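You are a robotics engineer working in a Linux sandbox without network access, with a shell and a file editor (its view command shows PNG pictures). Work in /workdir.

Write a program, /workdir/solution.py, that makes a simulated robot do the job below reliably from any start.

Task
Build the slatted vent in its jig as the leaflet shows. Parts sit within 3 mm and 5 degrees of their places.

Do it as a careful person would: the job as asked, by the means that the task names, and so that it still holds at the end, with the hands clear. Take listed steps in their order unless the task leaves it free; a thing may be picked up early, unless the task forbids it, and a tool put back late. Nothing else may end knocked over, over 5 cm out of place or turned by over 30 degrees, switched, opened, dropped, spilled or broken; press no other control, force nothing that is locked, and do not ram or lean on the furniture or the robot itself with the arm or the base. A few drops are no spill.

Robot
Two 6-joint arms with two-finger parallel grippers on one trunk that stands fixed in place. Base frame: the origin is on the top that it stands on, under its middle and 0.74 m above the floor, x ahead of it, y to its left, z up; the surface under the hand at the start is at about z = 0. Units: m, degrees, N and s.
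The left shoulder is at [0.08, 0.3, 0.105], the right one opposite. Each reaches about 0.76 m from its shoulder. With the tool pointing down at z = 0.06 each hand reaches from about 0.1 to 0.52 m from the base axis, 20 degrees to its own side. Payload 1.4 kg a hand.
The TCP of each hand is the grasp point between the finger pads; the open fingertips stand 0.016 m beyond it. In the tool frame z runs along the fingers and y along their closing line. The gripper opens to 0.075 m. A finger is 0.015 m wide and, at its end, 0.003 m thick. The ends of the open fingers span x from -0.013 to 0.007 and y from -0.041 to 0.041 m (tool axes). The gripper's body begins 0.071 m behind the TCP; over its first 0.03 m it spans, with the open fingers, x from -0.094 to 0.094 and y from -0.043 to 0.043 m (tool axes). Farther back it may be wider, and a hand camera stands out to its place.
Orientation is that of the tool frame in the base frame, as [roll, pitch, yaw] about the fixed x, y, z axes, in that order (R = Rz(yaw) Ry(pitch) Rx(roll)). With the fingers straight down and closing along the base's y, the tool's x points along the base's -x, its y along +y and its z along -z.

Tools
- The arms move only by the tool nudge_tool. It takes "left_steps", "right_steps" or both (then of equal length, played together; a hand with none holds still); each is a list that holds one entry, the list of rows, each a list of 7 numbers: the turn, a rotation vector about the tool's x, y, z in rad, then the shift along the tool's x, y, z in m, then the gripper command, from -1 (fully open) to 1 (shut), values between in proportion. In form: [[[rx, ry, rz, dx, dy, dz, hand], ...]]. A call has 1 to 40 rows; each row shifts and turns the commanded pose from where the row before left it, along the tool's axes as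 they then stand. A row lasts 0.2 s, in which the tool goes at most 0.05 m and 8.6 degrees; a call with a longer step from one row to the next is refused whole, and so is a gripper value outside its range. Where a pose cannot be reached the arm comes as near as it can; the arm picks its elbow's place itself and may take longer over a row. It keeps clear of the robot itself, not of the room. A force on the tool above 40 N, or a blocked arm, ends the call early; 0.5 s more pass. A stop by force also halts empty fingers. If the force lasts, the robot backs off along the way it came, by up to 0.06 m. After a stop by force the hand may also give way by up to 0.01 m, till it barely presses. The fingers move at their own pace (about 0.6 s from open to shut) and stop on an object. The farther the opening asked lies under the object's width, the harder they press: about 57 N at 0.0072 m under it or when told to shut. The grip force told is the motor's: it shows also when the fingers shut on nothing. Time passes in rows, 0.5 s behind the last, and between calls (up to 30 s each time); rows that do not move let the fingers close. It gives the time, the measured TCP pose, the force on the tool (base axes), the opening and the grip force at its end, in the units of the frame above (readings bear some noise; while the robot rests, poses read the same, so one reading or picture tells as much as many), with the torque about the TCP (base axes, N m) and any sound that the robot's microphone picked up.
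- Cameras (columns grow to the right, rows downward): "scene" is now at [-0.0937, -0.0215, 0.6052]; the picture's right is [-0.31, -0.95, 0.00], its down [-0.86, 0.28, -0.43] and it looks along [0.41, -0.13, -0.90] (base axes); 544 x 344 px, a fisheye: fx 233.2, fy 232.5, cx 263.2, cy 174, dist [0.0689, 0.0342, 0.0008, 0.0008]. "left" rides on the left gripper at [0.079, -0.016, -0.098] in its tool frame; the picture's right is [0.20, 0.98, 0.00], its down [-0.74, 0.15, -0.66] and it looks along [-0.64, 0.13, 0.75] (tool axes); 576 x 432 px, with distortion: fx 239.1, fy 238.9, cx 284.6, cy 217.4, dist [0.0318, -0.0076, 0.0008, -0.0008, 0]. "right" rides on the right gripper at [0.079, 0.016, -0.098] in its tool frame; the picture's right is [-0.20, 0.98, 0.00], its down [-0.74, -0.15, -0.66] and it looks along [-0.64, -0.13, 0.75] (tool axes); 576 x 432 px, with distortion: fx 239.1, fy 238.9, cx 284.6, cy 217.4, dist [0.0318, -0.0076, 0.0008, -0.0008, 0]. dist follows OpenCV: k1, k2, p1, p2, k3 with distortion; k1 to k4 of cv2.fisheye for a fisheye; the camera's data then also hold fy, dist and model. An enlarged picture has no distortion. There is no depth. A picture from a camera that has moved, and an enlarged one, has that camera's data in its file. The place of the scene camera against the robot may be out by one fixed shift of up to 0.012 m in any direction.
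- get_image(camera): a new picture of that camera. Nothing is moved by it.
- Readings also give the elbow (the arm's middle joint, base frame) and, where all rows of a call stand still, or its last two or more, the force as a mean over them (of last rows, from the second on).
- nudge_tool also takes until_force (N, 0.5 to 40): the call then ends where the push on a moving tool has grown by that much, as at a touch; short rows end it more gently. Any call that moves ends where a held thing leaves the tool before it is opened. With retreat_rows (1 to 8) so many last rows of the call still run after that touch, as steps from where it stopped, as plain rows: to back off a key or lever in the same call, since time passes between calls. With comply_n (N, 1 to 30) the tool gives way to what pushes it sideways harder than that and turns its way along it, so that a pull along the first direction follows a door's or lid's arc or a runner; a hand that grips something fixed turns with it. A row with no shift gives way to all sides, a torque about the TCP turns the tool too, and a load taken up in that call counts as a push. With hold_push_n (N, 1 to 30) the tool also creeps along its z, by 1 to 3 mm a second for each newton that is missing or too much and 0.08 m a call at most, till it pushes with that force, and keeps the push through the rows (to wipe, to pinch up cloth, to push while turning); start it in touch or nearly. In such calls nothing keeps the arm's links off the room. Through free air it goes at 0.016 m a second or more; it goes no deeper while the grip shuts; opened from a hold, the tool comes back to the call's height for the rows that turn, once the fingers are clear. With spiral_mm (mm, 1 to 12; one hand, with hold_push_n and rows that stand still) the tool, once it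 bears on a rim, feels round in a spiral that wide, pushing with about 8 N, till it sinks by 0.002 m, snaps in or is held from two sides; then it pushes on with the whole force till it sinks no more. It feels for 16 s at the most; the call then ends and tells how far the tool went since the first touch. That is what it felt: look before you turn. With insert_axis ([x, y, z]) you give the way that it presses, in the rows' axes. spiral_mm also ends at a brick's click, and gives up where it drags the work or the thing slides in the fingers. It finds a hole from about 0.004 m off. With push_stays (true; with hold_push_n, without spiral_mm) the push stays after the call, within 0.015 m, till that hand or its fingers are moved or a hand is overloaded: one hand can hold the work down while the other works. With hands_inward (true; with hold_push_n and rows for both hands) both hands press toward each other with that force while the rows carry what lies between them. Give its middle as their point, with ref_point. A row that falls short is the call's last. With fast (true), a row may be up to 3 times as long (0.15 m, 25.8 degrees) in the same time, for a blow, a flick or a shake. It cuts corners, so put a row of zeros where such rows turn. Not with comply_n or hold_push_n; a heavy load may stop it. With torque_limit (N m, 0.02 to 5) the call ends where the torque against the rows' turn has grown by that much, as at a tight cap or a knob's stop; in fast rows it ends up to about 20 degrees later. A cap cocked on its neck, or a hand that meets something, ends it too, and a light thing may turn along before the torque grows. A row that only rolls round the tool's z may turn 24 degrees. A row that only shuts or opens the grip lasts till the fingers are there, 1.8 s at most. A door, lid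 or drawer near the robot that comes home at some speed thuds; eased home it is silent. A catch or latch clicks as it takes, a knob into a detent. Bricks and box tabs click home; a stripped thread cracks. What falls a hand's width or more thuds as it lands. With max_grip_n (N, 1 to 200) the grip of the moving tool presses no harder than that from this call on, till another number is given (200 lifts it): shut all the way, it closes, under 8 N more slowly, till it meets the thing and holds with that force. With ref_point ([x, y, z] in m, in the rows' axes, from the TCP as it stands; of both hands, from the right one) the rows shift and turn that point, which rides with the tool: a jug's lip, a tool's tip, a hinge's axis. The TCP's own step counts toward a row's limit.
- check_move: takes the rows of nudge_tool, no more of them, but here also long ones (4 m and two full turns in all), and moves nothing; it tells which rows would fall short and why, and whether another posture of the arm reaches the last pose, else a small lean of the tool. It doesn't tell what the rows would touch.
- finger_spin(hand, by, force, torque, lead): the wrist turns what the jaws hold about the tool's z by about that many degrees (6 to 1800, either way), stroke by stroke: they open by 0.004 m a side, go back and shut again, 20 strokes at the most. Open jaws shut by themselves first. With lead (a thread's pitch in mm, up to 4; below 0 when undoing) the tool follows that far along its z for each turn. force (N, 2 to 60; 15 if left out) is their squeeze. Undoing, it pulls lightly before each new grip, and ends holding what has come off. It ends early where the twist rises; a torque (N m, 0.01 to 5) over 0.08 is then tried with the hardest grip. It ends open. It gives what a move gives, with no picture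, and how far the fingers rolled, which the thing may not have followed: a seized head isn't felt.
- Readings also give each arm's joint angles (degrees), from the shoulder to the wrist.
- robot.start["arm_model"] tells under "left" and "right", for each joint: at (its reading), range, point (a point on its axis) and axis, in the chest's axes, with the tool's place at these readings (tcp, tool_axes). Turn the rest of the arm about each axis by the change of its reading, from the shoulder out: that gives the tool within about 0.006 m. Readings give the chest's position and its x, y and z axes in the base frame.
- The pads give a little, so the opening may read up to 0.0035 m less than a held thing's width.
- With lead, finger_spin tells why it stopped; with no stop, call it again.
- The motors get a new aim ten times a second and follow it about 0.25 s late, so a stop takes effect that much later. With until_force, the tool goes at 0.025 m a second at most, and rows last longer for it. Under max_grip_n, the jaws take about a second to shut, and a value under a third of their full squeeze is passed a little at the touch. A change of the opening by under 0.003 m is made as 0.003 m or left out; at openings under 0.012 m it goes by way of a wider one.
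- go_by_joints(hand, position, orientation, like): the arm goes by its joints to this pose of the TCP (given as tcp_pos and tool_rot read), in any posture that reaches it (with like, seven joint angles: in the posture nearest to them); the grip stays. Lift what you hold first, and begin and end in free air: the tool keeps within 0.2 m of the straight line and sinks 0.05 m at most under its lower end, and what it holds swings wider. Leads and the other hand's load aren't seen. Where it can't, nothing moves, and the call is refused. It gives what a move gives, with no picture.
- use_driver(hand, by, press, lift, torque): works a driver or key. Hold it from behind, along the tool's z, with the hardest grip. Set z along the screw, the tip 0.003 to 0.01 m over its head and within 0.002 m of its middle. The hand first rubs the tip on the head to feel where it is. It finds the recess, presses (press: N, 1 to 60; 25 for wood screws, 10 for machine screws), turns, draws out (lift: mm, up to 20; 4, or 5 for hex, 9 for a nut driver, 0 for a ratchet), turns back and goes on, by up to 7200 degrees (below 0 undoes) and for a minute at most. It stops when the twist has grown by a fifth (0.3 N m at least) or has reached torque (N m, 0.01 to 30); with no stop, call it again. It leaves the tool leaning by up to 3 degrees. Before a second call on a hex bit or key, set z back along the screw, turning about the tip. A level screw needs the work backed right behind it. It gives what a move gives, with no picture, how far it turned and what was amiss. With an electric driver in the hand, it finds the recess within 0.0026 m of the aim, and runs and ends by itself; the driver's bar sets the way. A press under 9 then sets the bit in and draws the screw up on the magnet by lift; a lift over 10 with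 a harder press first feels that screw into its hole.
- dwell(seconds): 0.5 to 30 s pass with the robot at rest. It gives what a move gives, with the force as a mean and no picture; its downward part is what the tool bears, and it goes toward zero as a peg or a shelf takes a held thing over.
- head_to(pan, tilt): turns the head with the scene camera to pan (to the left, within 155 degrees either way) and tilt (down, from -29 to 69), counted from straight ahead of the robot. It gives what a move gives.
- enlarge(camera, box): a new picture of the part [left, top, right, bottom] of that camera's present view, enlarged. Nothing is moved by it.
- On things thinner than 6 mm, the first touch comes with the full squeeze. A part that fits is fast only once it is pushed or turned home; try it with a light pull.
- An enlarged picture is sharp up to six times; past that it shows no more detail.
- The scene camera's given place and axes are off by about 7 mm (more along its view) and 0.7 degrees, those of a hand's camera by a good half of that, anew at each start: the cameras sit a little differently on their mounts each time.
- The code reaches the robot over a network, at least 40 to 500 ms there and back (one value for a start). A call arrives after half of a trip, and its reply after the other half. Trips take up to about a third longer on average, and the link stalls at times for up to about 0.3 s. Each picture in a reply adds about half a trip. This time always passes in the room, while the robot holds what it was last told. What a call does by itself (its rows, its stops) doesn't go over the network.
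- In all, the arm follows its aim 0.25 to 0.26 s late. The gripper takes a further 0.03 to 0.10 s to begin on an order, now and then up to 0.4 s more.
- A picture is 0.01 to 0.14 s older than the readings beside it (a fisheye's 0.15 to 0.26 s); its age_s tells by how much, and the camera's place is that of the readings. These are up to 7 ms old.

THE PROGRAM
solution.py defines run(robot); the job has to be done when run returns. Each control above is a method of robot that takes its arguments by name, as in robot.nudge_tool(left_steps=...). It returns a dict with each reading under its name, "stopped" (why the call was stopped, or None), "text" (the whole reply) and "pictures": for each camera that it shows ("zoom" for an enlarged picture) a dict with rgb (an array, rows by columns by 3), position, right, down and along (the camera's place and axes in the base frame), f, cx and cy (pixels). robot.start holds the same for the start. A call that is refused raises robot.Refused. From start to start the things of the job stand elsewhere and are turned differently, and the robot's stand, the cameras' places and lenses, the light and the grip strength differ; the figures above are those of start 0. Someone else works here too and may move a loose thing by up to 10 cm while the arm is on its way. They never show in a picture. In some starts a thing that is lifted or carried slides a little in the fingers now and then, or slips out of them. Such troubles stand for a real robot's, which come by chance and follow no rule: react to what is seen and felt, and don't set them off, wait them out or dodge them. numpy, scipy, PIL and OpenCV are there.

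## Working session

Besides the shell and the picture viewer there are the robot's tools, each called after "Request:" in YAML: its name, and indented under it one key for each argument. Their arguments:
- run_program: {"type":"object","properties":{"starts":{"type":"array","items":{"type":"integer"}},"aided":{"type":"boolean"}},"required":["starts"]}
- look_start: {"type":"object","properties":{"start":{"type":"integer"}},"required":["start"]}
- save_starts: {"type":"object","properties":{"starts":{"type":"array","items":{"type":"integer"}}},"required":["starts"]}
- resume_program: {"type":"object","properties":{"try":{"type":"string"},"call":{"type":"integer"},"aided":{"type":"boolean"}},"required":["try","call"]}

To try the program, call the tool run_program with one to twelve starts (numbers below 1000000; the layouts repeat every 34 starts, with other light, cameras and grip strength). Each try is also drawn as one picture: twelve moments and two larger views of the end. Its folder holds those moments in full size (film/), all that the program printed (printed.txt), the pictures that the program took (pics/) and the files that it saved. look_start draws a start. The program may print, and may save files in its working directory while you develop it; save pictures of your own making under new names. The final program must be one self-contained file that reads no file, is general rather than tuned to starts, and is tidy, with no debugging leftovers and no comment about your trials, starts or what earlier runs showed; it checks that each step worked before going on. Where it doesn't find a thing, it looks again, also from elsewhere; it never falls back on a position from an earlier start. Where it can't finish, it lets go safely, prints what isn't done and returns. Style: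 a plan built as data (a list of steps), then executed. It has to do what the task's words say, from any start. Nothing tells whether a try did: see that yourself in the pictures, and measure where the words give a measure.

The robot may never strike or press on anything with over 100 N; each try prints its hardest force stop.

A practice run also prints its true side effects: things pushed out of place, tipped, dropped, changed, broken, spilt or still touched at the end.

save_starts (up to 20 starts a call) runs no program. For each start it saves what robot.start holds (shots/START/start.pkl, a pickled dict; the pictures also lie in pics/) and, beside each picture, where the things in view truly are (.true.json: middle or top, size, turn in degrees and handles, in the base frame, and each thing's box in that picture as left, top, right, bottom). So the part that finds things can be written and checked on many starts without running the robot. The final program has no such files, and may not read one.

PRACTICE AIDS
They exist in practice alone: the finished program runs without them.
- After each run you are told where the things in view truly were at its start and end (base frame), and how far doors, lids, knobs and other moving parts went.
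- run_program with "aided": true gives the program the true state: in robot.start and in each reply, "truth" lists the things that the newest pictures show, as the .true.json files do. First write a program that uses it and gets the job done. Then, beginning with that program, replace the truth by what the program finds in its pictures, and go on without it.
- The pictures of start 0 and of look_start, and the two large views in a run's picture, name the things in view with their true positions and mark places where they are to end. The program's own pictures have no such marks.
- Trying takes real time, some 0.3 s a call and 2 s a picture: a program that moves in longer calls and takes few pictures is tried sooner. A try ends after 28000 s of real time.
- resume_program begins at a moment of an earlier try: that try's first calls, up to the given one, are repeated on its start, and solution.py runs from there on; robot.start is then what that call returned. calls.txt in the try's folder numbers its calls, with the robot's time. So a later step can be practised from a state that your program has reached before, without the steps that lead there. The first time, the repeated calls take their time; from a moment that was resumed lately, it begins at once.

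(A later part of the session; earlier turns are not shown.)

```bash
cd /workdir; cat src/j_do.py
```

```text
# ---------------------------------------------------------------- working a held part into its seat

class Seating:
    """Brings the part that an arm holds from above its seat down into it."""

    GAP = 7 * MM
    # The pushes that are tried in turn: how far beyond home each aims (mm), and what helps it.
    PUSHES = ((2, None), (4, None), (5, "shift"), (6, "wiggle"),
              (5, "shift"), (8, "wiggle"), (7, "shift"), (10, "wiggle"))

    def __init__(self, bench, step, stand):
        self.bench, self.step, self.stand, self.arm, self.part = bench, step, stand, stand.arm, stand.arm.held
        way_out = bench.way_out(step)
        self.axis, self.slide, self.way_in = unit(way_out), np.linalg.norm(way_out), step.ways_in[0]
        heights = apply(bench.seat(step) @ stand.twin, self.part.shape.corners) @ self.axis
        self.lowest = self.part.shape.corners[heights < heights.min() + 0.3 * MM]

    def underside(self):
        """The corners of the part that go in first, in the tool's frame."""
        return apply(self.part.T, self.lowest)

    def tool(self, way=pose()):
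        return self.bench.seat(self.step) @ way @ self.stand.twin @ inv(self.part.T)

    def tool_out(self, out, aside=0):
        return shifted(self.tool(), self.axis * out + aside)

    def entry(self):
        return self.tool(self.way_in[0])

    def look(self):
        self.bench.watch_load(self.arm, apply(self.entry(), self.underside()))

    def still_out(self):
        corners = apply(self.part.T, self.part.shape.corners)
        return (apply(self.arm.tool.T, corners) - apply(self.tool(), corners))[:, 2].max() / self.axis[2]

    def has_entered(self):
        return self.still_out() < self.slide - 2.2 * MM

    def wiggle(self, size, aside=0):
        arm, tool = self.arm, self.tool_out(self.still_out(), aside)
        arm.wiggle(arm.landing(tool, self.underside(), arm.SHOULDER | arm.FINE)[0], size)

    def enter(self):
        """Sets the part on the mouth of its guides and works it in; tells whether it has entered."""
        arm = self.arm
        arm.go([arm.raised(arm.joints_for(self.entry()), self.GAP)], pace=0.01)
        arm.settle(arm.landing(self.entry(), self.underside(), arm.SHOULDER | arm.FINE)[0], arm.FINE)
        shoulder = arm.aim(self.look, self.entry, self.underside, self.step.kind.play * MM / 2)
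        arm.way_back = self.axis
        arm.lower(shoulder + 7 * MM / arm.lever(arm.joints))
        if len(self.way_in) > 1:
            arm.follow([arm.joints_for(self.tool(way)) for way in self.way_in[1:]], pace=0.002)
        self.look()
        for size in (0.7, 1.3):
            if not self.has_entered():
                self.wiggle(size)
                arm.lower(arm.joints[1] + 2 * MM / arm.lever(arm.joints))
                self.look()
        return self.has_entered()

    def aside(self, count, remedy):
        """How far to the side the part is pressed in this push; the later the push, the more firmly."""
        nestle = self.bench.jig.T[:3, :3] @ self.step.nestle * min(1 + count / 2, 2.5)
        along = self.part.world[:3, 0]
        downhill = along * (-np.sign(along[2]) if abs(along[2]) > 0.6 * DEG else (-1) ** (count // 2))
        shift = downhill * (2.5 * MM + 0.3 * np.linalg.norm(nestle)) * (remedy == "shift")
        return nestle + shift

    def push_home(self):
        """Pushes the part home, or nearly. Where one end hangs, it eases off and shifts the part towards the other."""
        arm, short = self.arm, self.stand.short
        for count, (push, remedy) in enumerate(self.PUSHES):
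            aside = self.aside(count, remedy)
            if count and aside.any():
                arm.ease(self.tool_out(min(self.still_out() + 0.7 * MM, self.slide - 3.8 * MM), aside))
            aside *= self.still_out() < self.slide - 2.7 * MM
            arm.follow(arm.line(self.tool_out(short - push * MM, aside)), pace=0.005)
            if remedy == "wiggle":
                self.wiggle(0.7, aside)
            self.look()
            if self.still_out() < 1.2 * short + 2.5 * MM:
                return True
            if self.still_out() > self.slide - 1.4 * MM:
                return False
        return self.still_out() < short + 7.5 * MM

    def back_out(self):
        self.arm.follow(self.arm.line(self.tool_out(self.slide + 3 * MM)), pace=0.004)
        self.arm.way_back = None

    def run(self):
        """Tries up to four times. A part that is only being put aside may then stay where it has come down."""
        for tries_left, way_in in zip((3, 2, 1, 0), itertools.cycle(self.step.ways_in)):
            self.way_in = way_in
            if (self.enter() and self.push_home()) or not (tries_left or self.step.name in STEPS):
                return
            self.back_out()
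        raise Setback(f"the {self.step.name} does not go in")


# ---------------------------------------------------------------- doing the job

class Builder:
    """Carries out the steps of the plan, and sets right what goes wrong."""

    # Places of the left hand from the jig (x, y, z, heading, least lean); the right hand's are their mirror images.
    BEARINGS = ((0, 0.1, 0.17, -20, 18), (0.02, 0.04, 0.12, -70, 18))
    LOOKOUTS = ((0.11, 0.2, 0.12, -90, 0), (-0.04, 0.18, 0.13, -90, 0),
                (0.04, 0.28, 0.13, 0, 0), (-0.03, 0.33, 0.13, 70, 0))
    TURNS_FOR_A_STEP = 14

    def __init__(self, robot):
        self.troubles = (Setback, robot.Refused, np.linalg.LinAlgError)
        self.arms = [Arm(robot, hand) for hand in HANDS]
        self.bench = Bench(robot, self.arms)
        self.planner = Planner(self.bench)
        self.turns = Counter()

    def prepare(self):
        for arm in self.arms:
            arm.calibrate_camera()
            arm.go([arm.raised(arm.joints, 0.1), arm.parked])
            arm.fall_in_step()
        self.bench.find_jig()
        for arm, place in itertools.product(self.arms, self.BEARINGS):
            self.look_from(arm, *place)
        if self.bench.misses_any():
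            self.search()

    # -- getting about

    def travel(self, arm, goal):
        route = self.planner.route(arm, goal)
        if not route:
            raise Setback(f"the {arm.hand} arm has no clear way")
        arm.go(route, pace=0.03 if arm.held else 0.04)

    def withdraw(self, arm, distance):
        """Takes the hand back the way it came in, and a little up."""
        tool = shifted(arm.tool.T, arm.way_back * distance)
        line = arm.line(tool) if room_of(arm.joints_for(tool)) > DEG else [arm.raised(arm.joints, distance)]
        rise = lifted(arm, tool, 0.015, arm.opening, self.planner.obstacles())
        arm.way_back = None
        arm.follow(line + [arm.raised(line[-1], 0.015) if rise is None else rise], pace=0.008)

    def park(self, but=None):
        """Takes the arms out of the way; where one of them hems in the other, it goes first."""
        for arm, other in itertools.permutations(self.arms):
            if arm is not but and not arm.is_parked:
                if not other.is_parked and not self.planner.route(arm, arm.parked):
                    self.travel(other, other.parked)
                self.travel(arm, arm.parked)
            if arm is not but and not arm.in_step:
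                arm.fall_in_step()

    def look_from(self, arm, x, y, z, heading, least_lean):
        """Takes the hand to a place, if it can get there, and looks; tells whether it did."""
        side = np.sign(ARM_BASE[arm.hand][1])
        for lean in range(least_lean, 31, 6):
            tool = pointing_down(apply(self.bench.jig.T, (x, side * y, z)), side * heading, lean)
            joints = arm.joints_for(tool)
            if reach_cost(arm, tool) < np.inf and arm.clearance(joints, arm.opening, self.planner.obstacles()) > 0.01:
                self.park(but=arm)
                self.travel(arm, joints)
                self.bench.look(arm)
                return True
        return False

    def search(self):
        """Looks over the bench with the scene camera and then, while parts are missing, with the hands' cameras."""
        self.park()
        self.bench.survey()
        for arm, place in itertools.product(self.arms, self.LOOKOUTS):
            if self.bench.misses_any() and self.look_from(arm, *place):
                self.bench.survey_by_hand(arm)

    def approach(self, part, stand, sink=0.0):
        """Steers the fingers by sight to their stand at a part, from above."""
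        arm = stand.arm
        tips = FINGERTIP + box(both(0.015), both(stand.opening / 2), [0])

        def tool():
            return tilted(part.world @ stand.hold.tool, stand.tilt)

        def look():
            support, count = self.bench.look(arm).support(part)
            if part in self.bench.loose and part.parent is None and count >= 15 and support < 0.3:
                self.bench.forget(part)
                raise Setback(f"the {part.name} is not where it was")
            if self.bench.has_changed:
                raise Setback("a part has been moved")

        self.park(but=arm)
        arm.asked_opening = stand.opening
        self.travel(arm, lifted(arm, tool(), LIFT, stand.opening, self.planner.obstacles()))
        look()
        arm.go([arm.raised(arm.joints_for(tool()), part.kind.grip_depth * MM + 0.012)])
        shoulder = arm.aim(look, tool, lambda: tips, 1.5 * MM)
        arm.way_back = UP
        for _ in range(3):
            arm.lower(shoulder + sink / arm.lever(arm.joints))
            look()
            shoulder = arm.landing(tool(), tips, arm.SHOULDER)[0][1]
            left = (shoulder - arm.joints[1]) * arm.lever(arm.joints)
            if left > 12 * MM:
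                raise Setback(f"something is in the way of the {arm.hand} hand")
            if left < 1.5 * MM - sink:
                break

    @staticmethod
    def close_on(part, stand):
        stand.arm.set_opening(0)
        return -4 * MM < stand.arm.opening - width_in(part.kind, stand.hold.tool) < 2.5 * MM

    @staticmethod
    def let_go(arm, opening):
        """Opens the fingers without strain in the arm."""
        arm.relax()
        arm.set_opening(opening)
        arm.held = None

    # -- the legs of a way

    def pick(self, part, stand):
        arm, is_thin = stand.arm, part.shape.size_in(part.world)[2] < 0.01
        part.T = part.T @ stand.twin
        self.approach(part, stand, sink=2 * MM * is_thin)
        if not self.close_on(part, stand):
            self.bench.forget(part)
            raise Setback(f"the fingers did not close on the {part.name}")
        self.bench.loose.remove(part)
        self.bench.take(arm, part)
        self.bench.watch_load(arm)
        obstacles, start, top = self.planner.obstacles(), arm.tool.T.copy(), min(LIFT, self.bench.headroom(part))
        rise = [lifted(arm, start, share * top, arm.opening, obstacles) for share in (0.1, 0.2, 0.4, 0.7, 1)]
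        arm.follow([joints for joints in rise if joints is not None] or [arm.raised(arm.joints, top)], pace=0.012)
        arm.way_back = None
        self.bench.watch_load(arm)

    def seat(self, step, stand):
        arm, part, bench = stand.arm, stand.arm.held, self.bench
        seating = Seating(bench, step, stand)
        self.park(but=arm)
        self.travel(arm, lifted(arm, seating.entry(), LIFT / 2, arm.opening, self.planner.obstacles()))
        bench.watch_load(arm)
        seating.run()
        self.let_go(arm, stand.opening)
        part.attach(None, spread(1, 1))
        if step.name in STEPS:
            bench.seated[step.name] = part
        else:
            part.T = bench.seat(step) @ stand.twin
            part.cov, part.was_missed = on_a_top(part.T, 2, 1, 0.05), False
            bench.loose.append(part)
        self.withdraw(arm, (part.kind.grip_depth + 8) * MM)
        if step.name in STEPS:
            bench.check_seated(arm, step)
        else:
            bench.look(arm)

    def hand_over(self, place, giver, stand):
        arm, part, bench = stand.arm, giver.held, self.bench
        hold, clear = stand.twin @ stand.hold.tool, (part.kind.grip_depth + 14) * MM
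        self.park(but=giver)
        self.travel(giver, giver.joints_for(place @ inv(part.T)))
        bench.watch_load(giver)
        grip, grip_cov = part.T, part.cov
        part.is_adrift, part.cov = True, grip_cov + spread_from(grip, giver.tool.cov) + spread(3, 1.5)
        arm.asked_opening = stand.opening
        self.travel(arm, arm.joints_for(drawn_back(part.world @ hold, Planner.RUN_UP)))
        arm.way_back = -arm.tool.T[:3, 2]
        for back in (clear, clear, clear / 2, 0, 0):
            if bench.look(arm).support(part)[0] < 0.3 or not giver.has_load:
                raise Setback(f"the {part.name} is not to be seen in the {giver.hand} hand")
            arm.follow(arm.line(drawn_back(part.world @ hold, back)), pace=0.005)
        bench.look(arm)
        if not self.close_on(part, stand):
            raise Setback(f"the fingers did not close on the {part.name}")
        part.T = part.T @ stand.twin
        bench.take(arm, part)
        arm.way_back, giver.way_back = None, -giver.tool.T[:3, 2]
        self.let_go(giver, giver.opening + 0.02)
        self.withdraw(giver, Planner.RUN_UP)
        bench.watch_load(arm)

    def push(self, part, stand, shift):
        arm, bench = stand.arm, self.bench
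        step = next((STEPS[name] for name, seated in bench.seated.items() if seated is part), None)
        self.approach(part, stand)
        arm.follow(arm.line(shifted(arm.tool.T, shift)), pace=0.005)
        if step:
            part.presses += 1
            arm.wiggle(arm.joints, 0.5)
        else:
            part.T, bench.has_changed = shifted(part.T, shift - unit(shift) * 0.01), True
        arm.way_back = unit(2 * UP - unit(shift))
        self.withdraw(arm, 0.025)
        if step:
            bench.check_seated(arm, step)

    def let_down(self, arm):
        """Lowers the held part till it meets what is beneath it, and leaves it there."""
        obstacles, points = self.planner.obstacles(), apply(arm.held.world, arm.held.shape.points[::5])
        drop = next(drop for drop in np.arange(0, 1, 2 * MM) if obstacles.distances(points - drop * UP).min() <= 0)
        arm.follow(arm.line(shifted(arm.tool.T, -drop * UP)), pace=0.005)
        self.let_go(arm, arm.opening + 10 * MM)
        arm.way_back, self.bench.has_changed = UP, True
        self.withdraw(arm, 0.03)

    def carry_out(self, way):
        actions = {Pick: self.pick, Seat: self.seat, HandOver: self.hand_over, Push: self.push, LetDown: self.let_down}
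        try:
            for leg in way.legs:
                actions[type(leg)](*leg)
        except Setback:
            self.planner.distrust(way)
            raise

    # -- after a setback

    def free_hands(self):
        """Draws the hands back, puts down what they hold, and parks them."""
        for arm in self.arms:
            if not arm.is_parked:
                arm.relax()
            if arm.has_load:
                arm.held.is_adrift = False
            else:
                arm.held = None
                arm.set_opening(arm.asked_opening or arm.opening + 10 * MM)
            if arm.way_back is not None:
                self.withdraw(arm, 0.06 if arm.held else 0.035)
        for arm in self.arms:
            if arm.held:
                self.carry_out(self.planner.way_to_rest(arm))
        self.park()

    def recover(self, step):
        """Frees the hands, and finds out anew where everything is."""
        self.free_hands()
        self.bench.check_frame()
        self.bench.find_in_seat(step, Bench.CLEARLY_THERE)
        self.search()
        self.bench.find_in_seat(step, Bench.CLEARLY_ABSENT / 2)

    # -- the steps

    def undone(self):
        return [step for step in PLAN if not self.bench.is_home(step)]

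    def advance(self, step):
        """Brings a part to the step's seat, or nearer to it."""
        bench, part = self.bench, self.bench.seated.get(step.name)
        if part and part.presses >= 3:
            bench.loose.append(bench.seated.pop(step.name))
            part.presses, part.is_adrift = 0, True
        if bench.has_changed or bench.missing(step.kind) > 0:
            self.search()
        self.carry_out(self.planner.way_for(step))
        if not self.undone():
            self.park()
            bench.check_frame()

    def attempt(self, action, *arguments):
        """Tells whether the action went through without a setback."""
        try:
            action(*arguments)
            return True
        except self.troubles as trouble:
            print(f"Setback: {trouble}.")
            return False

    def build(self):
        """Works at the first step that is not done, till all are done or one has had all its turns."""
        while (steps := self.undone()) and self.turns[steps[0].name] < self.TURNS_FOR_A_STEP:
            self.turns[steps[0].name] += 1
            if not self.attempt(self.advance, steps[0]):
                any(self.attempt(self.recover, steps[0]) for _ in range(3))


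def run(robot):
    builder = Builder(robot)
    if builder.attempt(builder.prepare) or builder.bench.jig:
        builder.build()
        any(builder.attempt(builder.free_hands) for _ in range(3))
    undone = ", ".join(step.name for step in builder.undone())
    print(f"Not done: {undone}." if undone else "The vent is built.")
```

```bash
cd /workdir; cat src/i_grip.py
```

```text
# ---------------------------------------------------------------- holds

# A hold gives the tool's pose in the part's frame, and the part's equal turns with which it may be used.
# A stand is how an arm takes or gives up a hold at one place: with which of those turns, with what tilt
# and opening of the hand, and how far short of home.
Hold = namedtuple("Hold", "cost tool twins")
Stand = namedtuple("Stand", "cost arm hold twin tilt opening short")
LIFT = 0.075
TILTS = (0, 4, -4, 8, -8, 12, -12)


def cheapest(options, count=None):
    return sorted(filter(None, options), key=lambda option: option.cost)[:count]


def width_in(kind, tool):
    """How wide a part is between the fingers of a tool at this pose in the part's frame."""
    return kind.shape.size_in(inv(tool))[1]


def upright_twins(kind):
    return [twin for twin in kind.twins if twin[2, 2] > 0.9]


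def hold_from_above(top, depth, offset, heading, lean):
    height = top - depth + 5.6 * MM * abs(np.sin(lean * DEG))
    return pointing_down((offset, 0, height), heading, lean) @ pose(-FINGERTIP)


def holds(kind):
    """The holds in which a part can be seated: upright, by its faces."""
    twins = upright_twins(kind)
    headings = (0, 180) if len(twins) == 1 else (0,)
    return cheapest(Hold(abs(offset) / 25 + abs(lean) / 20,
                         hold_from_above(kind.shape.high[2], kind.grip_depth * MM, offset * MM, heading, lean), twins)
                    for offset, lean, heading in itertools.product(kind.grip_offsets, kind.leans, headings))


def resting_holds(part):
    """The holds of a part from above, however it rests."""
    posture = posture_of(part)
    length, _, height = part.shape.size_in(posture)
    depth, reach = min(height - 2.4 * MM, 16 * MM), min(length / 2 - 7 * MM, 0.1)
    offsets = np.linspace(-0.9, 0.9, 7) * reach
    return cheapest(Hold(abs(offset) / 0.06 + abs(lean) / 20,
                         inv(posture) @ hold_from_above(height / 2, depth, offset, heading, lean), [pose()])
                    for offset, lean, heading in itertools.product(offsets, (0, 15, -15, 30), (0, 180)))


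def tilted(tool, degrees):
    """The tool, tipped to one side about its fingertips."""
    return tool @ pose(FINGERTIP) @ rot("x", degrees) @ pose(-FINGERTIP)


def drawn_back(tool, distance):
    return tool @ pose((0, 0, -distance))


def reach_cost(arm, tool):
    room = room_of(arm.joints_for(tool)) / DEG
    return np.inf if room < 2.5 else max(0.0, 10 - room) / 5


def clearance_cost(clearance):
    return np.inf if clearance < 0 else max(0.0, 1 - clearance / (4 * MM))


def sight_cost(arm, tool, height, obstacles):
    """The cost of things that hide from the hand's camera the point that much above the fingertips."""
    ray = np.linspace(apply(tool, FINGERTIP) + height * UP, (tool @ arm.camera.T)[:3, 3], 20)
    return 1.5 * (obstacles.distances(ray).min() < 0)


def clearance_coming_down(arm, tool, opening, obstacles):
    joints = arm.joints_for(tool)
    return min(arm.clearance(arm.raised(joints, height), opening, obstacles) for height in (0, 0.015, 0.03))


def lifted(arm, tool, height, opening, obstacles):
    """Readings that hold the tool that much higher (leaning out if it must), with a clear way there; or None."""
    start = arm.joints_for(tool)
    for share in (0, 0.2, 0.4, 0.6, 0.8, 1):
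        straight = arm.joints_for(shifted(tool, (0, 0, (1 - share) * height)))
        way = np.linspace(arm.raised(straight, share * height), start, 6)[:max(1, int(height / 0.022))]
        if (room_of(straight) >= min(room_of(start), 6 * DEG) - DEG
                and all(arm.clearance(joints, opening, obstacles) >= 0 for joints in way)):
            return way[0]
    return None


# ---------------------------------------------------------------- ways

# A way brings a part to its seat, or nearer to it. Its legs are done in turn.
Way = namedtuple("Way", "cost legs")
Pick = namedtuple("Pick", "part stand")
Seat = namedtuple("Seat", "step stand")
HandOver = namedtuple("HandOver", "place giver stand")
Push = namedtuple("Push", "part stand shift")
LetDown = namedtuple("LetDown", "arm")
NO_WAY = Way(9.0, [])


class Planner:
    """Chooses the part, the hands and the holds for a step, and the routes through the air."""

    TUCKED = np.array([0, -10, 85, 82, 0, 0]) * DEG
    RUN_UP = 0.06

    def __init__(self, bench):
        self.bench = bench
        self.failed = []

    def obstacles(self, without=None):
        return Obstacles(self.bench.things(but=without))

    def distrust(self, way):
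        """Makes the holds of a way that has failed less welcome."""
        self.failed += [leg.stand for leg in way.legs[:1] if not isinstance(leg, LetDown)]

    def _doubt(self, arm, hold):
        return 0.7 * sum(stand.arm is arm and np.allclose(stand.hold.tool, hold.tool) for stand in self.failed)

    def way_for(self, step):
        """What to do next for a step. Fallen parts come first: those in the way, then those that it can use."""
        for arm in self.bench.arms:
            if arm.held:
                return (arm.held.kind is step.kind and self.way_from_hand(step, arm)) or self.way_to_rest(arm)
        if step.name in self.bench.seated:
            return self.way_to_press(step)
        home = self.bench.seat(step)
        room = Obstacles([Part(step.kind, home), Part(step.kind, shifted(home, self.bench.way_out(step)))])
        for part in self.bench.loose:
            if part.is_adrift and part.kind is not step.kind and room.distances(
                    apply(part.world, part.shape.points), floor=False).min() < 5 * MM:
                for take in cheapest(self._takes(part, resting_holds(part), 1), 1):
                    return Way(take.cost, [Pick(part, take)])
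        parts = [part for part in self.bench.loose if part.kind is step.kind]
        for group in ([part for part in parts if part.is_adrift], [part for part in parts if not part.is_adrift]):
            upright = [part for part in group if posture_of(part)[2, 2] > 0.9]
            way = self.straight_way(step, upright)
            if way.cost > 4:
                way = self.way_by_spot(step, upright, way.cost - 2 if way.legs else way.cost) or way
            if not way.legs:
                way = self.way_by_both_hands(step, group) or way
            if way.cost > 5:
                way = self.way_to_rake(group) or way
            if way.legs:
                return way
        self.bench.doubt(parts)
        raise Setback(f"no hand can bring the {step.name} to its place")

    # -- stands

    def stand_at(self, arm, kind, T, hold, obstacles, budget, tilts=TILTS):
        """The best stand for this hold of a part that rests at T, or None."""
        best, base = None, hold.cost + self._doubt(arm, hold)
        for stand in cheapest(Stand(base + abs(tilt) / 4 + reach_cost(arm, tilted(T @ twin @ hold.tool, tilt)),
                                    arm, hold, twin, tilt, None, 0)
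                              for twin, tilt in itertools.product(hold.twins, tilts) if base + abs(tilt) / 4 < budget):
            if stand.cost >= budget:
                break
            tool = tilted(T @ stand.twin @ hold.tool, stand.tilt)
            sight = sight_cost(arm, tool, 0.028, obstacles)
            for spare, extra in ((20 * MM, 0), (13 * MM, 0.3)):
                opening = width_in(kind, hold.tool) + spare
                cost = stand.cost + sight + extra + clearance_cost(clearance_coming_down(arm, tool, opening, obstacles))
                if cost < budget and lifted(arm, tool, LIFT, opening, obstacles) is not None:
                    best, budget = stand._replace(cost=cost, opening=opening), cost
        return best

    def stand_in_seat(self, arm, step, hold, obstacles, budget):
        """The best stand for bringing the step's part to its seat in this hold, or None."""
        home, way_out = self.bench.seat(step), self.bench.way_out(step)
        opening = max(width_in(step.kind, hold.tool) + 10 * MM, 14 * MM)
        best = None
        for twin in hold.twins if hold.cost < budget else []:
            tool = home @ twin @ hold.tool
            entry = home @ step.ways_in[0][0] @ twin @ hold.tool
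            reach = hold.cost + max(reach_cost(arm, tool), reach_cost(arm, shifted(entry, (0, 0, 0.01))))
            for short in np.arange(0, 0.6 * np.linalg.norm(way_out), 2 * MM):
                if reach + short / 0.01 >= budget:
                    break
                joints = arm.joints_for(shifted(tool, unit(way_out) * short))
                cost = reach + short / 0.01 + clearance_cost(arm.clearance(joints, opening, obstacles) + MM)
                if cost < budget and lifted(arm, entry, LIFT / 2, opening, obstacles) is not None:
                    best, budget = Stand(cost, arm, hold, twin, 0, opening, short), cost
        return best

    def stand_to_touch(self, part, points, obstacles):
        """The best stand for leading the shut fingertips through these points, or None."""
        leans, sides = (0, 15, -15, 30, 40), (0, 15, -15, 30, -30, 40, -40)
        options = [(abs(lean) / 20 + abs(side) / 20, arm,
                    [pointing_down(point, heading, lean, side) @ pose(-FINGERTIP) for point in points])
                   for arm, heading, lean, side in itertools.product(self.bench.arms, range(0, 360, 15), leans, sides)]
        best, budget = None, 6
        for cost, arm, tools in sorted(options, key=lambda option: option[0]):
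            if cost < budget:
                cost += reach_cost(arm, tools[0]) + reach_cost(arm, tools[-1])
            if cost < budget:
                cost += clearance_cost(min([clearance_coming_down(arm, tools[0], 0, self.obstacles())]
                                           + [arm.clearance(arm.joints_for(tool), 0, obstacles) for tool in tools[1:]]))
            if cost < budget and lifted(arm, tools[0], LIFT, 0, obstacles) is not None:
                best, budget = Stand(cost, arm, Hold(0, inv(part.world) @ tools[0], []), pose(), 0, 0, 0), cost
        return best

    def _takes(self, part, choice, count):
        """For each arm, the best few stands for taking a part where it rests."""
        obstacles, tilts = self.obstacles(), TILTS if part.parent is None else (0,)
        return [stand for arm in self.bench.arms for stand in cheapest(
            (self.stand_at(arm, part.kind, part.world, hold, obstacles, 6, tilts) for hold in choice), count)]

    # -- ways with one hand

    def straight_way(self, step, parts):
        """Takes one of the parts straight to the step's seat."""
        best = NO_WAY
        for part in parts:
            obstacles, others = self.obstacles(), self.obstacles(without=part)
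            for hold, arm in itertools.product(holds(step.kind), self.bench.arms):
                change = 0.4 * arm.is_parked - hold.cost
                take = self.stand_at(arm, step.kind, part.world, hold, obstacles, best.cost - 0.4 * arm.is_parked,
                                     TILTS if part.parent is None else (0,))
                give = take and self.stand_in_seat(arm, step, hold, others, best.cost - take.cost - change)
                if give:
                    best = Way(take.cost + give.cost + change, [Pick(part, take), Seat(step, give)])
        return best

    def _spots(self, part, posture, jig_too):
        """Free poses for the part on the bench (and amid the jig), with their distances; the nearest first."""
        jig, (length, width, height), found = self.bench.jig.T, part.shape.size_in(posture), []
        on_jig = jig @ pose((0, 0, JIG_TOP * MM))
        on_bench = [pose((x, jig[1, 3] + y, 0))
                    for x, y in itertools.product(np.arange(0.13, 0.52, 0.025), np.arange(-0.5, 0.55, 0.05))]
        arms = [Body("arm", LINK_SHAPES[0], pose(base)) for base in ARM_BASE.values()]
        around = Obstacles(self.bench.things(but=part) + arms)
        outline = box(np.linspace(*both(length / 2), 24), both(width / 2), [0])
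        midway = (jig[:2, 3] + part.world[:2, 3]) / 2
        for place, yaw in itertools.product([on_jig] * jig_too + on_bench, range(0, 360, 15)):
            T, foot = place @ rot("z", yaw), 0.016 if place is on_jig else 0.003
            column = np.vstack([apply(T, outline) + UP * z for z in (foot, SHELF_UNDERSIDE)])
            if around.distances(column, floor=False).min() > 0.015:
                found.append((np.linalg.norm(T[:2, 3] - midway), shifted(T, UP * height / 2) @ posture))
        return sorted(found, key=lambda entry: entry[0])

    def _putting_down(self, kind, T, drop=6 * MM):
        return interim_step(kind, inv(self.bench.jig.T) @ T, drop)

    def way_by_spot(self, step, parts, budget):
        """Sets a part down where a second hold can take it to the seat; or None."""
        kind, best = step.kind, None
        for part in parts if kind not in (SLAT, DOWEL) else []:
            others = self.obstacles(without=part)
            lasts = cheapest((self.stand_in_seat(arm, step, hold, others, 3)
                              for hold, arm in itertools.product(holds(kind)[:16], self.bench.arms)), 3)
            takes = cheapest(self._takes(part, holds(kind), 4), 4)
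            for distance, T in self._spots(part, pose(), True) if takes and lasts else []:
                for take, last in itertools.product(takes, lasts):
                    cost = (0.3 * take.cost - take.hold.cost + last.cost - last.hold.cost
                            + 3 * distance + 0.3 * (take.arm is not last.arm))
                    left = budget - cost
                    give = self.stand_at(take.arm, kind, T, take.hold, others, left - last.hold.cost, (0,))
                    again = give and self.stand_at(last.arm, kind, T, last.hold, others, left - give.cost, (0,))
                    if again:
                        budget = cost + give.cost + again.cost
                        best = Way(max(budget, take.cost), [Pick(part, take), Seat(self._putting_down(kind, T), give)])
        return best

    def way_to_rest(self, arm):
        """Puts what an arm holds into a free place of its holder, on a free spot, or else straight down."""
        part, obstacles, hold = arm.held, self.obstacles(), Hold(0, inv(arm.held.T), [pose()])
        posture = min(all_postures(part.kind), key=lambda posture: (posture @ hold.tool)[2, 2])
        steps = [self._putting_down(part.kind, T) for _, T in self._spots(part, posture, False)]
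        if posture[2, 2] > 0.9:
            steps = [self._putting_down(part.kind, T, 12 * MM) for T in self.bench.free_places(part.kind)] + steps
            hold = hold._replace(twins=upright_twins(part.kind))
        gives = ((step, self.stand_in_seat(arm, step, hold, obstacles, budget))
                 for budget, step in itertools.product((2, 6), steps))
        for step, give in itertools.islice((entry for entry in gives if entry[1]), 12):
            entry = self.bench.seat(step) @ step.ways_in[0][0] @ give.twin @ hold.tool
            if self.route(arm, lifted(arm, entry, LIFT / 2, arm.opening, obstacles)):
                return Way(give.cost, [Seat(step, give)])
        return Way(NO_WAY.cost, [LetDown(arm)])

    def way_to_press(self, step):
        """Presses on a seated part where it stands out most."""
        part, axis = self.bench.seated[step.name], unit(self.bench.way_out(step))
        along = part.world[:3, 0] * np.sign(part.world[:3, 0] @ axis)
        top = part.world[:3, 3] + axis * part.shape.high[2]
        for share in (0.6, 0.4, 0):
            point = top + along * share * (part.shape.high[0] - 5 * MM) + 5 * MM * UP
            stand = self.stand_to_touch(part, [point, point - axis * part.stand_out], self.obstacles(without=part))
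            if stand:
                shift = self.bench.jig.T[:3, :3] @ step.nestle * 2.5 - axis * (part.stand_out + 4 * MM) - 5 * MM * UP
                return Way(stand.cost, [Push(part, stand, shift)])
        raise Setback(f"no hand can press the {step.name} home")

    def way_to_rake(self, parts):
        """Pushes a part that is hard to take over the bench, to where it is easier; or None."""
        def ease(part):
            choice = holds(part.kind) if posture_of(part)[2, 2] > 0.9 else resting_holds(part)
            return min((take.cost for take in self._takes(part, choice, 1)), default=NO_WAY.cost)

        options = []
        for part in parts:
            now, posture, T, others = ease(part), posture_of(part), part.T, self.obstacles(without=part)
            rest, size = part.world @ inv(posture), part.shape.size_in(posture)
            if part.parent or now <= 2:
                continue
            for angle, length in itertools.product(range(0, 360, 45), (0.045, 0.09)):
                local = rot("z", angle)[:3, 0]
                way, half = unit(rest[:3, :3] @ local * (1, 1, 0)), 0.5 / np.abs(local / size).max()
                swept = np.vstack([part.shape.points[::5] @ T[:3, :3].T + T[:3, 3] + way * far
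                                   for far in np.arange(0.01, length + 0.012, 0.01)])
                if others.distances(swept + 3 * MM * UP, floor=False).min() < 0:
                    continue
                part.T = shifted(T, way * length)
                after, part.T = ease(part) + 10 * length + 0.3 * (angle % 180 != 90), T
                for gap in (0.012, 0.018) if after < now - 0.5 else []:
                    start = rest[:3, 3] - way * (half + gap) + UP * (min(6 * MM, 0.55 * size[2]) - size[2] / 2)
                    stand = self.stand_to_touch(part, np.linspace(start, start + way * (gap + length), 4), others)
                    options.append(stand and Way(after + stand.cost / 2, [Push(part, stand, way * (gap + length))]))
        return next(iter(cheapest(options)), None)

    # -- ways with both hands

    def way_by_both_hands(self, step, parts):
        """Takes a part as it lies and passes it to the other hand, if possible in a hold fit for the seat; or None."""
        pairs = []
        for part in parts:
            others = self.obstacles(without=part)
            lasts = [self.stand_in_seat(arm, step, hold, others, 5) or Stand(hold.cost + 5, arm, hold, pose(), 0, 0, 0)
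                     for hold, arm in itertools.product(holds(step.kind)[:24], self.bench.arms)]
            pairs += [(take, last, [Pick(part, take)])
                      for take, last in itertools.product(self._takes(part, resting_holds(part), 24), lasts)]
        return self._passing(step.kind, pairs)

    def way_from_hand(self, step, arm):
        """Seats the part that an arm holds, or passes it to a hand that can; or None."""
        obstacles, hold = self.obstacles(), Hold(0, inv(arm.held.T), upright_twins(step.kind))
        give = self.stand_in_seat(arm, step, hold, obstacles, 5)
        if give:
            return Way(give.cost, [Seat(step, give)])
        first = Stand(0, arm, hold, pose(), 0, arm.opening + 0.02, 0)
        lasts = cheapest(self.stand_in_seat(other, step, hold, obstacles, 5)
                         for hold, other in itertools.product(holds(step.kind), self.bench.arms))
        return self._passing(step.kind, [(first, last, []) for last in lasts])

    def _passing(self, kind, pairs):
        """The way through the cheapest pair of stands in which a part can pass from one hand to the other, or None."""
        pairs = sorted((pair for pair in pairs if pair[0].arm is not pair[1].arm),
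                       key=lambda pair: pair[0].cost + pair[1].cost)
        for (first, last, legs), twin in itertools.product(pairs[:600], kind.twins[::1 + len(kind.twins) // 24]):
            stand = last._replace(twin=twin, opening=width_in(kind, last.hold.tool) + 22 * MM)
            place = self._meeting_place(kind, first, stand) if self._hands_fit(first, stand) else None
            if place is not None:
                return Way(first.cost, legs + [HandOver(place, first.arm, stand)])
        return None

    @staticmethod
    def _hands_fit(first, second):
        """Whether two hands keep clear of each other while one comes up to a part and the other leaves it."""
        for away, near in ((0, 0), (0, 0.02), (0.02, 0), (0, 0.045), (0.045, 0)):
            T = inv(drawn_back(first.hold.tool, away)) @ drawn_back(second.twin @ second.hold.tool, near)
            if (first.arm.gap_to(second.arm, T, first.opening, second.opening) < 6 * MM
                    or second.arm.gap_to(first.arm, inv(T), second.opening, first.opening) < 6 * MM):
                return False
        return True

    def _meeting_place(self, kind, *stands):
        """A pose of the part in the air at which both hands, each from its own side, reach it with ease; or None."""
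        obstacles, options = self.obstacles(), []
        for yaw, pitch, roll in itertools.product(range(0, 360, 30), range(-60, 61, 30), range(0, 360, 15)):
            R = rot("z", yaw) @ rot("y", pitch) @ rot("x", roll)
            tools = [(stand.arm, R @ stand.twin @ stand.hold.tool) for stand in stands]
            if all(tool[2, 2] < 0.1 and tool[1, 2] * ARM_BASE[arm.hand][1] < 0 for arm, tool in tools):
                for place in ((0.26, 0, 0.2), (0.34, 0, 0.17)):
                    ends = [(arm, arm.joints_for(drawn_back(shifted(tool, place), back)))
                            for arm, tool in tools for back in (0, self.RUN_UP)]
                    options.append((min(room_of(joints) for _, joints in ends), shifted(R, place), ends))
        for room, T, ends in sorted(options, key=lambda option: -option[0]):
            if (room > 8 * DEG and obstacles.distances(apply(T, kind.shape.points[::5])).min() > 0.02
                    and all(arm.clearance(joints, 0.06, obstacles) > 0.012 for arm, joints in ends)):
                return T
        return None

    # -- routes

    def route(self, arm, goal):
        """Readings that lead clear of everything to the goal, or None. From beneath a shelf it first draws back."""
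        if goal is None:
            return None
        other = [body for each in self.bench.arms if each is not arm for body in each.bodies + [each.held] if body]
        obstacles = Obstacles(self.bench.things() + other)
        load = apply(arm.held.T, arm.held.shape.points[::5]) if arm.held else None

        def clearance(joints):
            gap = arm.clearance(joints, arm.opening, obstacles)
            if load is not None:
                points = apply(arm.pose_at(joints), load)
                gap = min(gap, obstacles.distances(points).min() - 3 * MM, arm.gap_to_itself(joints, points) - 5 * MM)
            return gap

        def tucked(joints, share):
            return joints + share * (self.TUCKED - joints) * [0, 1, 1, 1, 1, 0]

        ends = [(arm.pose_at(joints)[:3, 3], clearance(joints)) for joints in (arm.joints, goal)]
        starts = [arm.joints] + [arm.joints_for(shifted(arm.tool.T, (-back, 0, 0))) for back in (0.04, 0.08, 0.13)]
        starts = [start for start in starts if room_of(start) > 0] or starts[:1]
        tucks = sorted(itertools.product((0, 0.15, 0.35, 0.6, 1), repeat=2), key=sum)
        least, best = -8 * MM, None
        for start, (first, last) in itertools.product(starts, tucks):
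            path, worst = [arm.joints, start, tucked(start, first), tucked(goal, last), goal], 0.0
            for joints in (joints for a, b in zip(path, path[1:])
                           for joints in np.linspace(a, b, int(np.abs(b - a).max() / (2.5 * DEG)) + 2)[1:]):
                place = arm.pose_at(joints)[:3, 3]
                need = min(0.015, *(gap - 2 * MM + 0.2 * np.linalg.norm(place - end) for end, gap in ends))
                worst = min(worst, clearance(joints) - need)
                if worst <= least:
                    break
            if worst > least:
                least, best = worst, path[1:]
            if least == 0:
                break
        return best
```

```bash
cd /workdir; cat src/h_bench.py src/g_plan.py
```

```text
# ---------------------------------------------------------------- what is known of the bench

class Bench:
    """The fixtures, the loose and the seated parts, and the looks that keep their poses true."""

    HEAD_ANGLES = ((0, 57), (-12, 62), (12, 52))
    SURVEY_STRIPS = (-0.52, -0.18, 0.1, 0.4)
    CLEARLY_ABSENT, CLEARLY_THERE = -4, 3

    def __init__(self, robot, arms):
        self.robot, self.arms = robot, arms
        self.fixtures = [Body("stand", shape, pose(), exact=False) for shape in STAND]
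        self.loose, self.seated, self.mistaken = [], {}, []
        self.jig = self.scene = self.lens = None
        self.has_changed = False

    def things(self, but=None):
        return [thing for thing in self.fixtures + self.loose + list(self.seated.values()) if thing is not but]

    def bodies(self, but=None):
        return self.things(but) + [body for arm in self.arms for body in arm.bodies + [arm.held] if body]

    def missing(self, kind):
        return kind.count - sum(getattr(body, "kind", None) is kind for body in self.bodies())

    def misses_any(self):
        return any(self.missing(kind) > 0 for kind in KIT)

    def forget(self, part):
        """Notes that a loose part is not where it was thought to be."""
        self.loose.remove(part)
        part.attach(None, part.cov)
        self.mistaken.append(part)

    def doubt(self, parts):
        """Forgets these parts, and all others on the bench that could have been taken for them."""
        for part in parts:
            self.forget(part)
        self.loose = [part for part in self.loose
                      if part.parent or all(part.shape.colour != other.shape.colour for other in parts)]

    def seat(self, step):
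        """Where the step's part belongs, given how the parts that take it have come to lie."""
        home = self.jig.T @ step.home
        if not step.anchors:
            return home
        planned = np.array([apply(self.jig.T, point) for _, point in step.anchors])
        actual = np.array([apply(self.seated[host].world @ inv(STEPS[host].home), point)
                           for host, point in step.anchors])
        (a, b), (c, d) = (planned[-1] - planned[0])[:2], (actual[-1] - actual[0])[:2]
        twist = rot("z", np.arctan2(a * d - b * c, a * c + b * d) / DEG)
        return pose(actual.mean(0) * (1, 1, 0)) @ twist @ pose(-planned.mean(0) * (1, 1, 0)) @ home

    def way_out(self, step):
        return self.jig.T[:3, :3] @ step.way_out

    def is_home(self, step):
        part = self.seated.get(step.name)
        return part is not None and part.stand_out < (3 if part.presses < 3 else 4.5) * MM

    def headroom(self, part):
        """How far a part can safely be raised, in view of the shelves."""
        shelves, points = [body for body in self.fixtures if body.name == "shelf"], apply(part.world, part.shape.points)
        is_beneath = Obstacles(shelves).distances(points * (1, 1, 0) + SHELF_UNDERSIDE * UP, floor=False).min() < 0.012
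        return SHELF_UNDERSIDE - 0.02 - points[:, 2].max() if is_beneath else np.inf

    def free_places(self, kind):
        """The poses at which the kind's holder, if it has one, can take a part."""
        places = [fixture.T @ place for holder in HOLDERS for fixture in self.fixtures for place in holder.places
                  if holder.kind is kind and fixture.name == holder.name]
        return [T for T in places if all(apart(T, part.world)[0] > 0.015 for part in self.loose)]

    def presence(self, part, views):
        """How much better the views are explained with the part than without it."""
        others, around = self.bodies(but=part), [thing for thing in self.things(but=part) if thing.exact]
        return (Fit(views, around + [part], others + [part], []).run((3,)).evidence()
                - Fit(views, around, others, []).run((3,)).evidence())

    # -- with the scene camera

    def zoom(self, points, margin=0.0):
        """An enlarged scene view that holds the given points."""
        points = (points[:, None] + box(both(margin), both(margin), [0])).reshape(-1, 3)
        pixels = project(self.lens, apply(inv(self.scene.T), points))
        size = np.array(self.lens["rgb"].shape[1::-1])
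        low = np.clip(pixels.min(0), 0, size - 20)
        high = np.clip(pixels.max(0), low + 20, size)
        picture = self.robot.enlarge(camera="scene", box=[int(edge) for edge in (*low, *high)])
        return View(picture["pictures"]["zoom"], self.scene)

    def _overview(self):
        views = [self.zoom(box((0.12, 0.6), (y - 0.19, y + 0.19), (0, 0.05))) for y in self.SURVEY_STRIPS]
        return Survey(views, self.mistaken, self.jig)

    def find_jig(self):
        """Turns the head to the bench, from one angle after another till it finds the jig."""
        for pan, tilt in self.HEAD_ANGLES:
            self.robot.head_to(pan=pan, tilt=tilt)
            self.robot.dwell(seconds=0.5)
            self.lens = self.robot.get_image(camera="scene")["pictures"]["scene"]
            self.scene = Frame(camera_pose(self.lens), cov=spread((6, 6, 8), 0.8))
            survey = self._overview()
            found = survey.find_fixture("jig", JIG, [], camera=self.scene)
            if found:
                self.jig = survey.jig = found[0]
                self.scene.cov = spread(0.3, 0.03)
                found += [Body("shelf", shape, pose(), self.jig, exact=False) for shape in SHELVES]
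                self.fixtures += [body for body in found + [survey.find_leaflet()] if body]
                return self.find_missing(survey, may_have_fallen=False)
        raise Setback("the jig is not to be seen")

    def survey(self):
        """Looks over the whole bench: forgets the parts that have gone, and searches for them."""
        survey = self._overview()
        self.has_changed = False
        self.loose = [part for part in self.loose if part.parent or self._still_there(survey, part)]
        self.find_missing(survey)

    def _still_there(self, survey, part):
        fit = Fit(survey.views, [part], self.bodies(), [part]).run((6, 4))
        fit.undo()
        return fit.support()[0] > 0.36 and survey.filling(part, self.things(but=part)) > 0.6

    def find_missing(self, survey, may_have_fallen=True):
        """Searches a survey for the holders and the parts whose places are not known."""
        def find(kinds):
            while part := survey.find_part([kind for kind in kinds if self.missing(kind) > 0],
                                           self.bodies(), may_have_fallen):
                self.loose.append(part)

        for colour in ("pine", "green"):
            find([kind for kind in KIT if kind.shape.colour == colour and kind is not DOWEL])
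        for holder in HOLDERS:
            self._find_holder(survey, holder)
            find([holder.kind])

    def _find_holder(self, survey, holder):
        fixture = next((body for body in self.fixtures if body.name == holder.name), None)
        if fixture is None:
            found = survey.find_fixture(holder.name, holder.shape, self.bodies(), holder) or []
            self.fixtures += found[:1]
            parts = found[1:]
        elif self.missing(holder.kind) > 0:
            views = [self.zoom(fixture.corners(), 0.02)]
            parts = [Part(holder.kind, inv(fixture.T) @ T, fixture) for T in self.free_places(holder.kind)]
            parts = [part for part in parts if self.presence(part, views) > self.CLEARLY_THERE]
        else:
            parts = []
        for part in parts[:self.missing(holder.kind)]:
            part.cov = spread((0.4, 0.3, 0.05), (0.8, 0.8 if part.kind is DOWEL else 0.05, 0.2))
            self.loose.append(part)

    def _frame_survey(self):
        return Survey([self.zoom(apply(self.jig.T, box(both(0.12), both(0.19), (0, 0.08))))], [], self.jig)

    def check_frame(self):
        """Forgets the seated parts that have left their seats."""
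        survey, parts = self._frame_survey(), list(self.seated.values())
        Fit(survey.views, [self.jig] + parts, self.bodies(), [self.scene] + parts).run((5, 3))
        for name, part in list(self.seated.items()):
            if (self.presence(part, survey.views) < 3 * self.CLEARLY_ABSENT
                    or survey.colour_seen(part, self.bodies(but=part), 1) < 0.15):
                print(f"The {name} has left its seat.")
                del self.seated[name]

    def find_in_seat(self, step, least):
        """Counts a missing part as seated if its colour shows in the step's guides with a presence above `least`."""
        if step.name not in self.seated and self.missing(step.kind) > 0:
            part = Part(step.kind, shifted(self.seat(step), self.way_out(step) * 0.8))
            if (self._fit_in_guides(part, step, [self.zoom(part.corners(), 0.04)]) > least
                    and self._frame_survey().colour_seen(part, self.bodies(), 1) > 0.6):
                self.seated[step.name] = part

    def _fit_in_guides(self, part, step, views):
        """Fits a part somewhere between where it is thought to be and the step's seat; gives its presence there."""
        home, axis = self.seat(step), unit(self.way_out(step))
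        home = min((home @ twin for twin in step.kind.twins), key=lambda T: apart(T, part.T)[1])
        farthest = max((part.T[:3, 3] - home[:3, 3]) @ axis, 0)
        length, width, _ = part.shape.high
        hanging = [rot(about, sign * min(3 * MM / half / DEG, 10)) for about, half in (("y", length), ("x", width))
                   for sign in (-1, 1)]
        guesses = ([part.T] + [shifted(home, axis * out) for out in np.arange(0, farthest + 2 * MM, 4 * MM)]
                   + [shifted(home @ tilt, axis * 3 * MM) for tilt in hanging if step.nestle.any()])
        bodies, scores = self.bodies(but=part) + [part], []
        for T in guesses:
            part.T, part.cov = T, spread(0.7, 0.5)
            Fit(views, [part], bodies, [part]).run((5, 3))
            scores.append((self.presence(part, views), part.T))
        presence, part.T = max(scores, key=lambda entry: entry[0])
        part.cov, part.stand_out = spread(0.3, 0.15), ((part.corners() - apply(home, part.shape.corners)) @ axis).max()
        return presence

    # -- with a hand's camera

    def look(self, arm, near=None):
        """Fits the hand's pose, what it holds and the things round it; the scene camera helps at the points `near`."""
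        views, bodies, eye = [arm.view()], self.bodies(), arm.camera.world[:3, 3]
        offered = [other.held for other in self.arms if other.held and other.held.is_adrift]
        watched = [thing for thing in self.things() + offered if thing.exact
                   and np.linalg.norm(thing.corners() - eye, axis=1).min() < 0.4]
        adrift = [thing for thing in watched if getattr(thing, "is_adrift", False)]
        doubt = np.sqrt(np.trace(arm.tool.cov[:3, :3])) / 0.12 + np.sqrt(np.trace(arm.tool.cov[3:, 3:]))
        reach = int(np.clip(2.5 * doubt * views[0].lens["f"], 12, 50))
        Fit(views, [thing for thing in watched if thing not in adrift], bodies, [arm.tool]).run((reach, 6), search=True)
        if near is not None:
            views.append(self.zoom(near, 0.035))
        for part in adrift:
            Fit(views, [part], bodies, [part]).run((20, 6), search=True)
        held = [arm.held] if arm.held else []
        if held:
            self._follow_load(arm.held, views, bodies)
        movable = [thing for thing in watched if thing is not self.jig] + held + [self.scene] * (len(views) - 1)
        fit = Fit(views, watched + held, bodies, [arm.tool] + movable).run((5, 3))
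        arm.tool.cov = fit.cov_of(arm.tool)
        arm.learn()
        for part in self.loose:
            support, count = fit.support(part)
            if part.parent is None and count >= 40 and support < 0.3 and not part.was_missed:
                self.has_changed = part.was_missed = True
        return fit

    def survey_by_hand(self, arm):
        self.find_missing(Survey([arm.plain_view()], self.mistaken, self.jig))

    @staticmethod
    def _follow_load(part, views, bodies):
        """Puts a held part where it was gripped or last slid to, unless the views clearly show a new slide."""
        def evidence_at(T):
            part.T = T
            return Fit(views, [part], bodies, [part]).run((5,)).evidence()

        evidence, grip = max(((evidence_at(T), T) for T in part.grips), key=lambda entry: entry[0])
        cov, sideways = part.cov, min(5, part.shape.high[0] / MM / 2)
        part.T, part.cov = grip, cov + spread_from(pose(-FINGERTIP) @ grip, spread((sideways, 0, 5), (0, 4, 0)))
        slid = Fit(views, [part], bodies, [part]).run((24, 8, 5), search=True)
        if slid.support()[0] > 0.38 and slid.evidence() > evidence + 0.1 * abs(evidence) + 3:
            grip = step_pose(step_between(pose(), part.T @ inv(grip)) * (1, 0, 1, 0, 1, 0)) @ grip
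            part.grips[1:] = [grip]
        part.T, part.cov = grip, cov

    def watch_load(self, arm, near=None):
        """Looks, and makes sure that the part is still in the fingers."""
        if not arm.has_load:
            raise Setback(f"the {arm.held.name} has slipped out")
        return self.look(arm, near)

    @staticmethod
    def take(arm, part):
        """Notes that the fingers have closed on the part, which puts it midway between their pads."""
        part.attach(arm.tool, None)
        normal = max(part.T[:3, 1:3].T, key=lambda axis: abs(axis[1]))
        square = pose(FINGERTIP) @ pose(rotation=turn(np.cross(normal, (0, np.sign(normal[1]), 0)))) @ pose(-FINGERTIP)
        part.T = square @ part.T
        part.T[1, 3] = 0
        lengthwise = np.clip(part.shape.high[0] / MM / 70, 0.8, 1.6)
        doubt = spread((lengthwise, 0.3, 0.7), (0.4, 0.6, 0.3))
        part.cov = spread_from(pose(-FINGERTIP) @ part.T, doubt)
        part.grips, part.is_adrift, arm.held = [part.T], False, part

    def check_seated(self, arm, step):
        """Makes sure that a part which has been let go is in its seat, and finds how far it still stands out."""
        part = self.seated[step.name]
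        released = part.T
        part.T = min((self.seat(step) @ twin for twin in step.kind.twins), key=lambda T: apart(T, released)[1])
        part.cov = spread(0.7, 0.5)
        views = self.look(arm, part.corners()).views
        part.T = released
        if self._fit_in_guides(part, step, views) < self.CLEARLY_ABSENT:
            del self.seated[step.name]
            raise Setback(f"the {step.name} is not in its seat")


# ---------------------------------------------------------------- the plan

# A step seats one part; its figures are in the jig's axes, in mm and degrees.
#   home     the part's place
#   way_out  leads from there to where the part first meets its guides
#   ways_in  to be tried in turn: shifts and tilts from home at which the part is set on and then worked in
#   nestle   the side to which it is held while it goes home, so as to leave room for later parts
#   anchors  points on earlier parts that take it
Step = namedtuple("Step", "name kind home way_out ways_in nestle anchors")
LEVEL = (0, 0, 0)


def step(name, kind, place, facing, way_out, anchors=(), ways_in=None, nestle=(0, 0, 0)):
    poses = [[inv(facing) @ step_pose(np.r_[np.array(shift) * MM, np.array(tilt) * DEG]) @ facing
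              for shift, tilt in way] for way in ways_in or [[(way_out, LEVEL)]]]
    return Step(name, kind, pose(np.array(place) * MM) @ facing, np.array(way_out) * MM, poses, np.array(nestle) * MM,
                [(host, np.array(point) * MM) for host, point in anchors])


ALONG, ACROSS, SLANT = rot("z", -90), pose(), rot("x", 45)
SIDES = {"near": -1, "far": 1}
ENDS = {"left": 1, "right": -1}
UP_THE_SLANT = unit((0, -1, 1))
STEEP, GENTLE = (-1.5, -7, 0), (-1.5, -4, 0)
CORNER_FIRST = [[((-0.8, -2.5, 10.7), STEEP), ((-7, -2, 7), STEEP), ((-6, 2.5, 5.5), STEEP), ((-2.5, 1.5, -2), LEVEL)],
                [((0, -2.5, 10.4), GENTLE), ((-4, 2, 6), GENTLE), ((-1.5, 1.5, -2), LEVEL)]]
DOWN_THE_SLANT = [[(UP_THE_SLANT * SLAT_SLIDE, LEVEL), (UP_THE_SLANT * (SLAT_SLIDE - 12), LEVEL)]]


def on_jambs(y):
    return [(f"{side} jamb", (sign * JAMB_X, y, FRAME_TOP)) for side, sign in SIDES.items()]


def on_dowels(sides, ends):
    return [(f"{side} {end} dowel", (SIDES[side] * JAMB_X, ENDS[end] * DOWEL_Y, FRAME_TOP + 11))
            for side in sides for end in ends]


PLAN = (
    [step(kind.name, kind, (sign * JAMB_X, 0, 35), ALONG, (0, 0, JIG_TOP - GROOVE_FLOOR), ways_in=CORNER_FIRST)
     for kind, sign in ((NEAR_JAMB, -1), (FAR_JAMB, 1))]
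    + [step(f"{end} end board", BOARD, (0, sign * BOARD_Y, 35), ACROSS, (0, 0, 46), on_jambs(sign * BOARD_Y))
       for end, sign in ENDS.items()]
    + [step(f"slat {k + 1}", SLAT, (0, mouth + 19.7, 38.3), SLANT, UP_THE_SLANT * SLAT_SLIDE, on_jambs(mouth),
            ways_in=DOWN_THE_SLANT) for k, mouth in enumerate(SLAT_MOUTHS)]
    + [step(f"{side} {end} dowel", DOWEL, (x * JAMB_X, y * DOWEL_Y, FRAME_TOP + 19 - DOWEL_SLIDE), ACROSS,
            (0, 0, DOWEL_SLIDE), [(f"{side} jamb", (x * JAMB_X, y * DOWEL_Y, FRAME_TOP))])
       for end, y in ENDS.items() for side, x in SIDES.items()]
    + [step(f"{side} long facing", LONG_FACING, (sign * JAMB_X, 0, FRAME_TOP + 6), ALONG, (0, 0, 38 - DOWEL_SLIDE),
            on_dowels([side], ENDS), nestle=(sign * 2, 0, 0)) for side, sign in SIDES.items()]
    + [step(f"{end} short facing", SHORT_FACING, (0, sign * DOWEL_Y, FRAME_TOP + 6), ACROSS, (0, 0, 32 - DOWEL_SLIDE),
            on_dowels(SIDES, [end]), nestle=(0, sign * 3, 0)) for end, sign in ENDS.items()])
STEPS = {entry.name: entry for entry in PLAN}


def interim_step(kind, home, drop):
    """A step that lets a part down by `drop` into a place outside the frame."""
    above = inv(home) @ shifted(home, drop * UP)
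    return Step(f"{kind.name} to be put aside", kind, home, drop * UP, [[above]], np.zeros(3), [])
```

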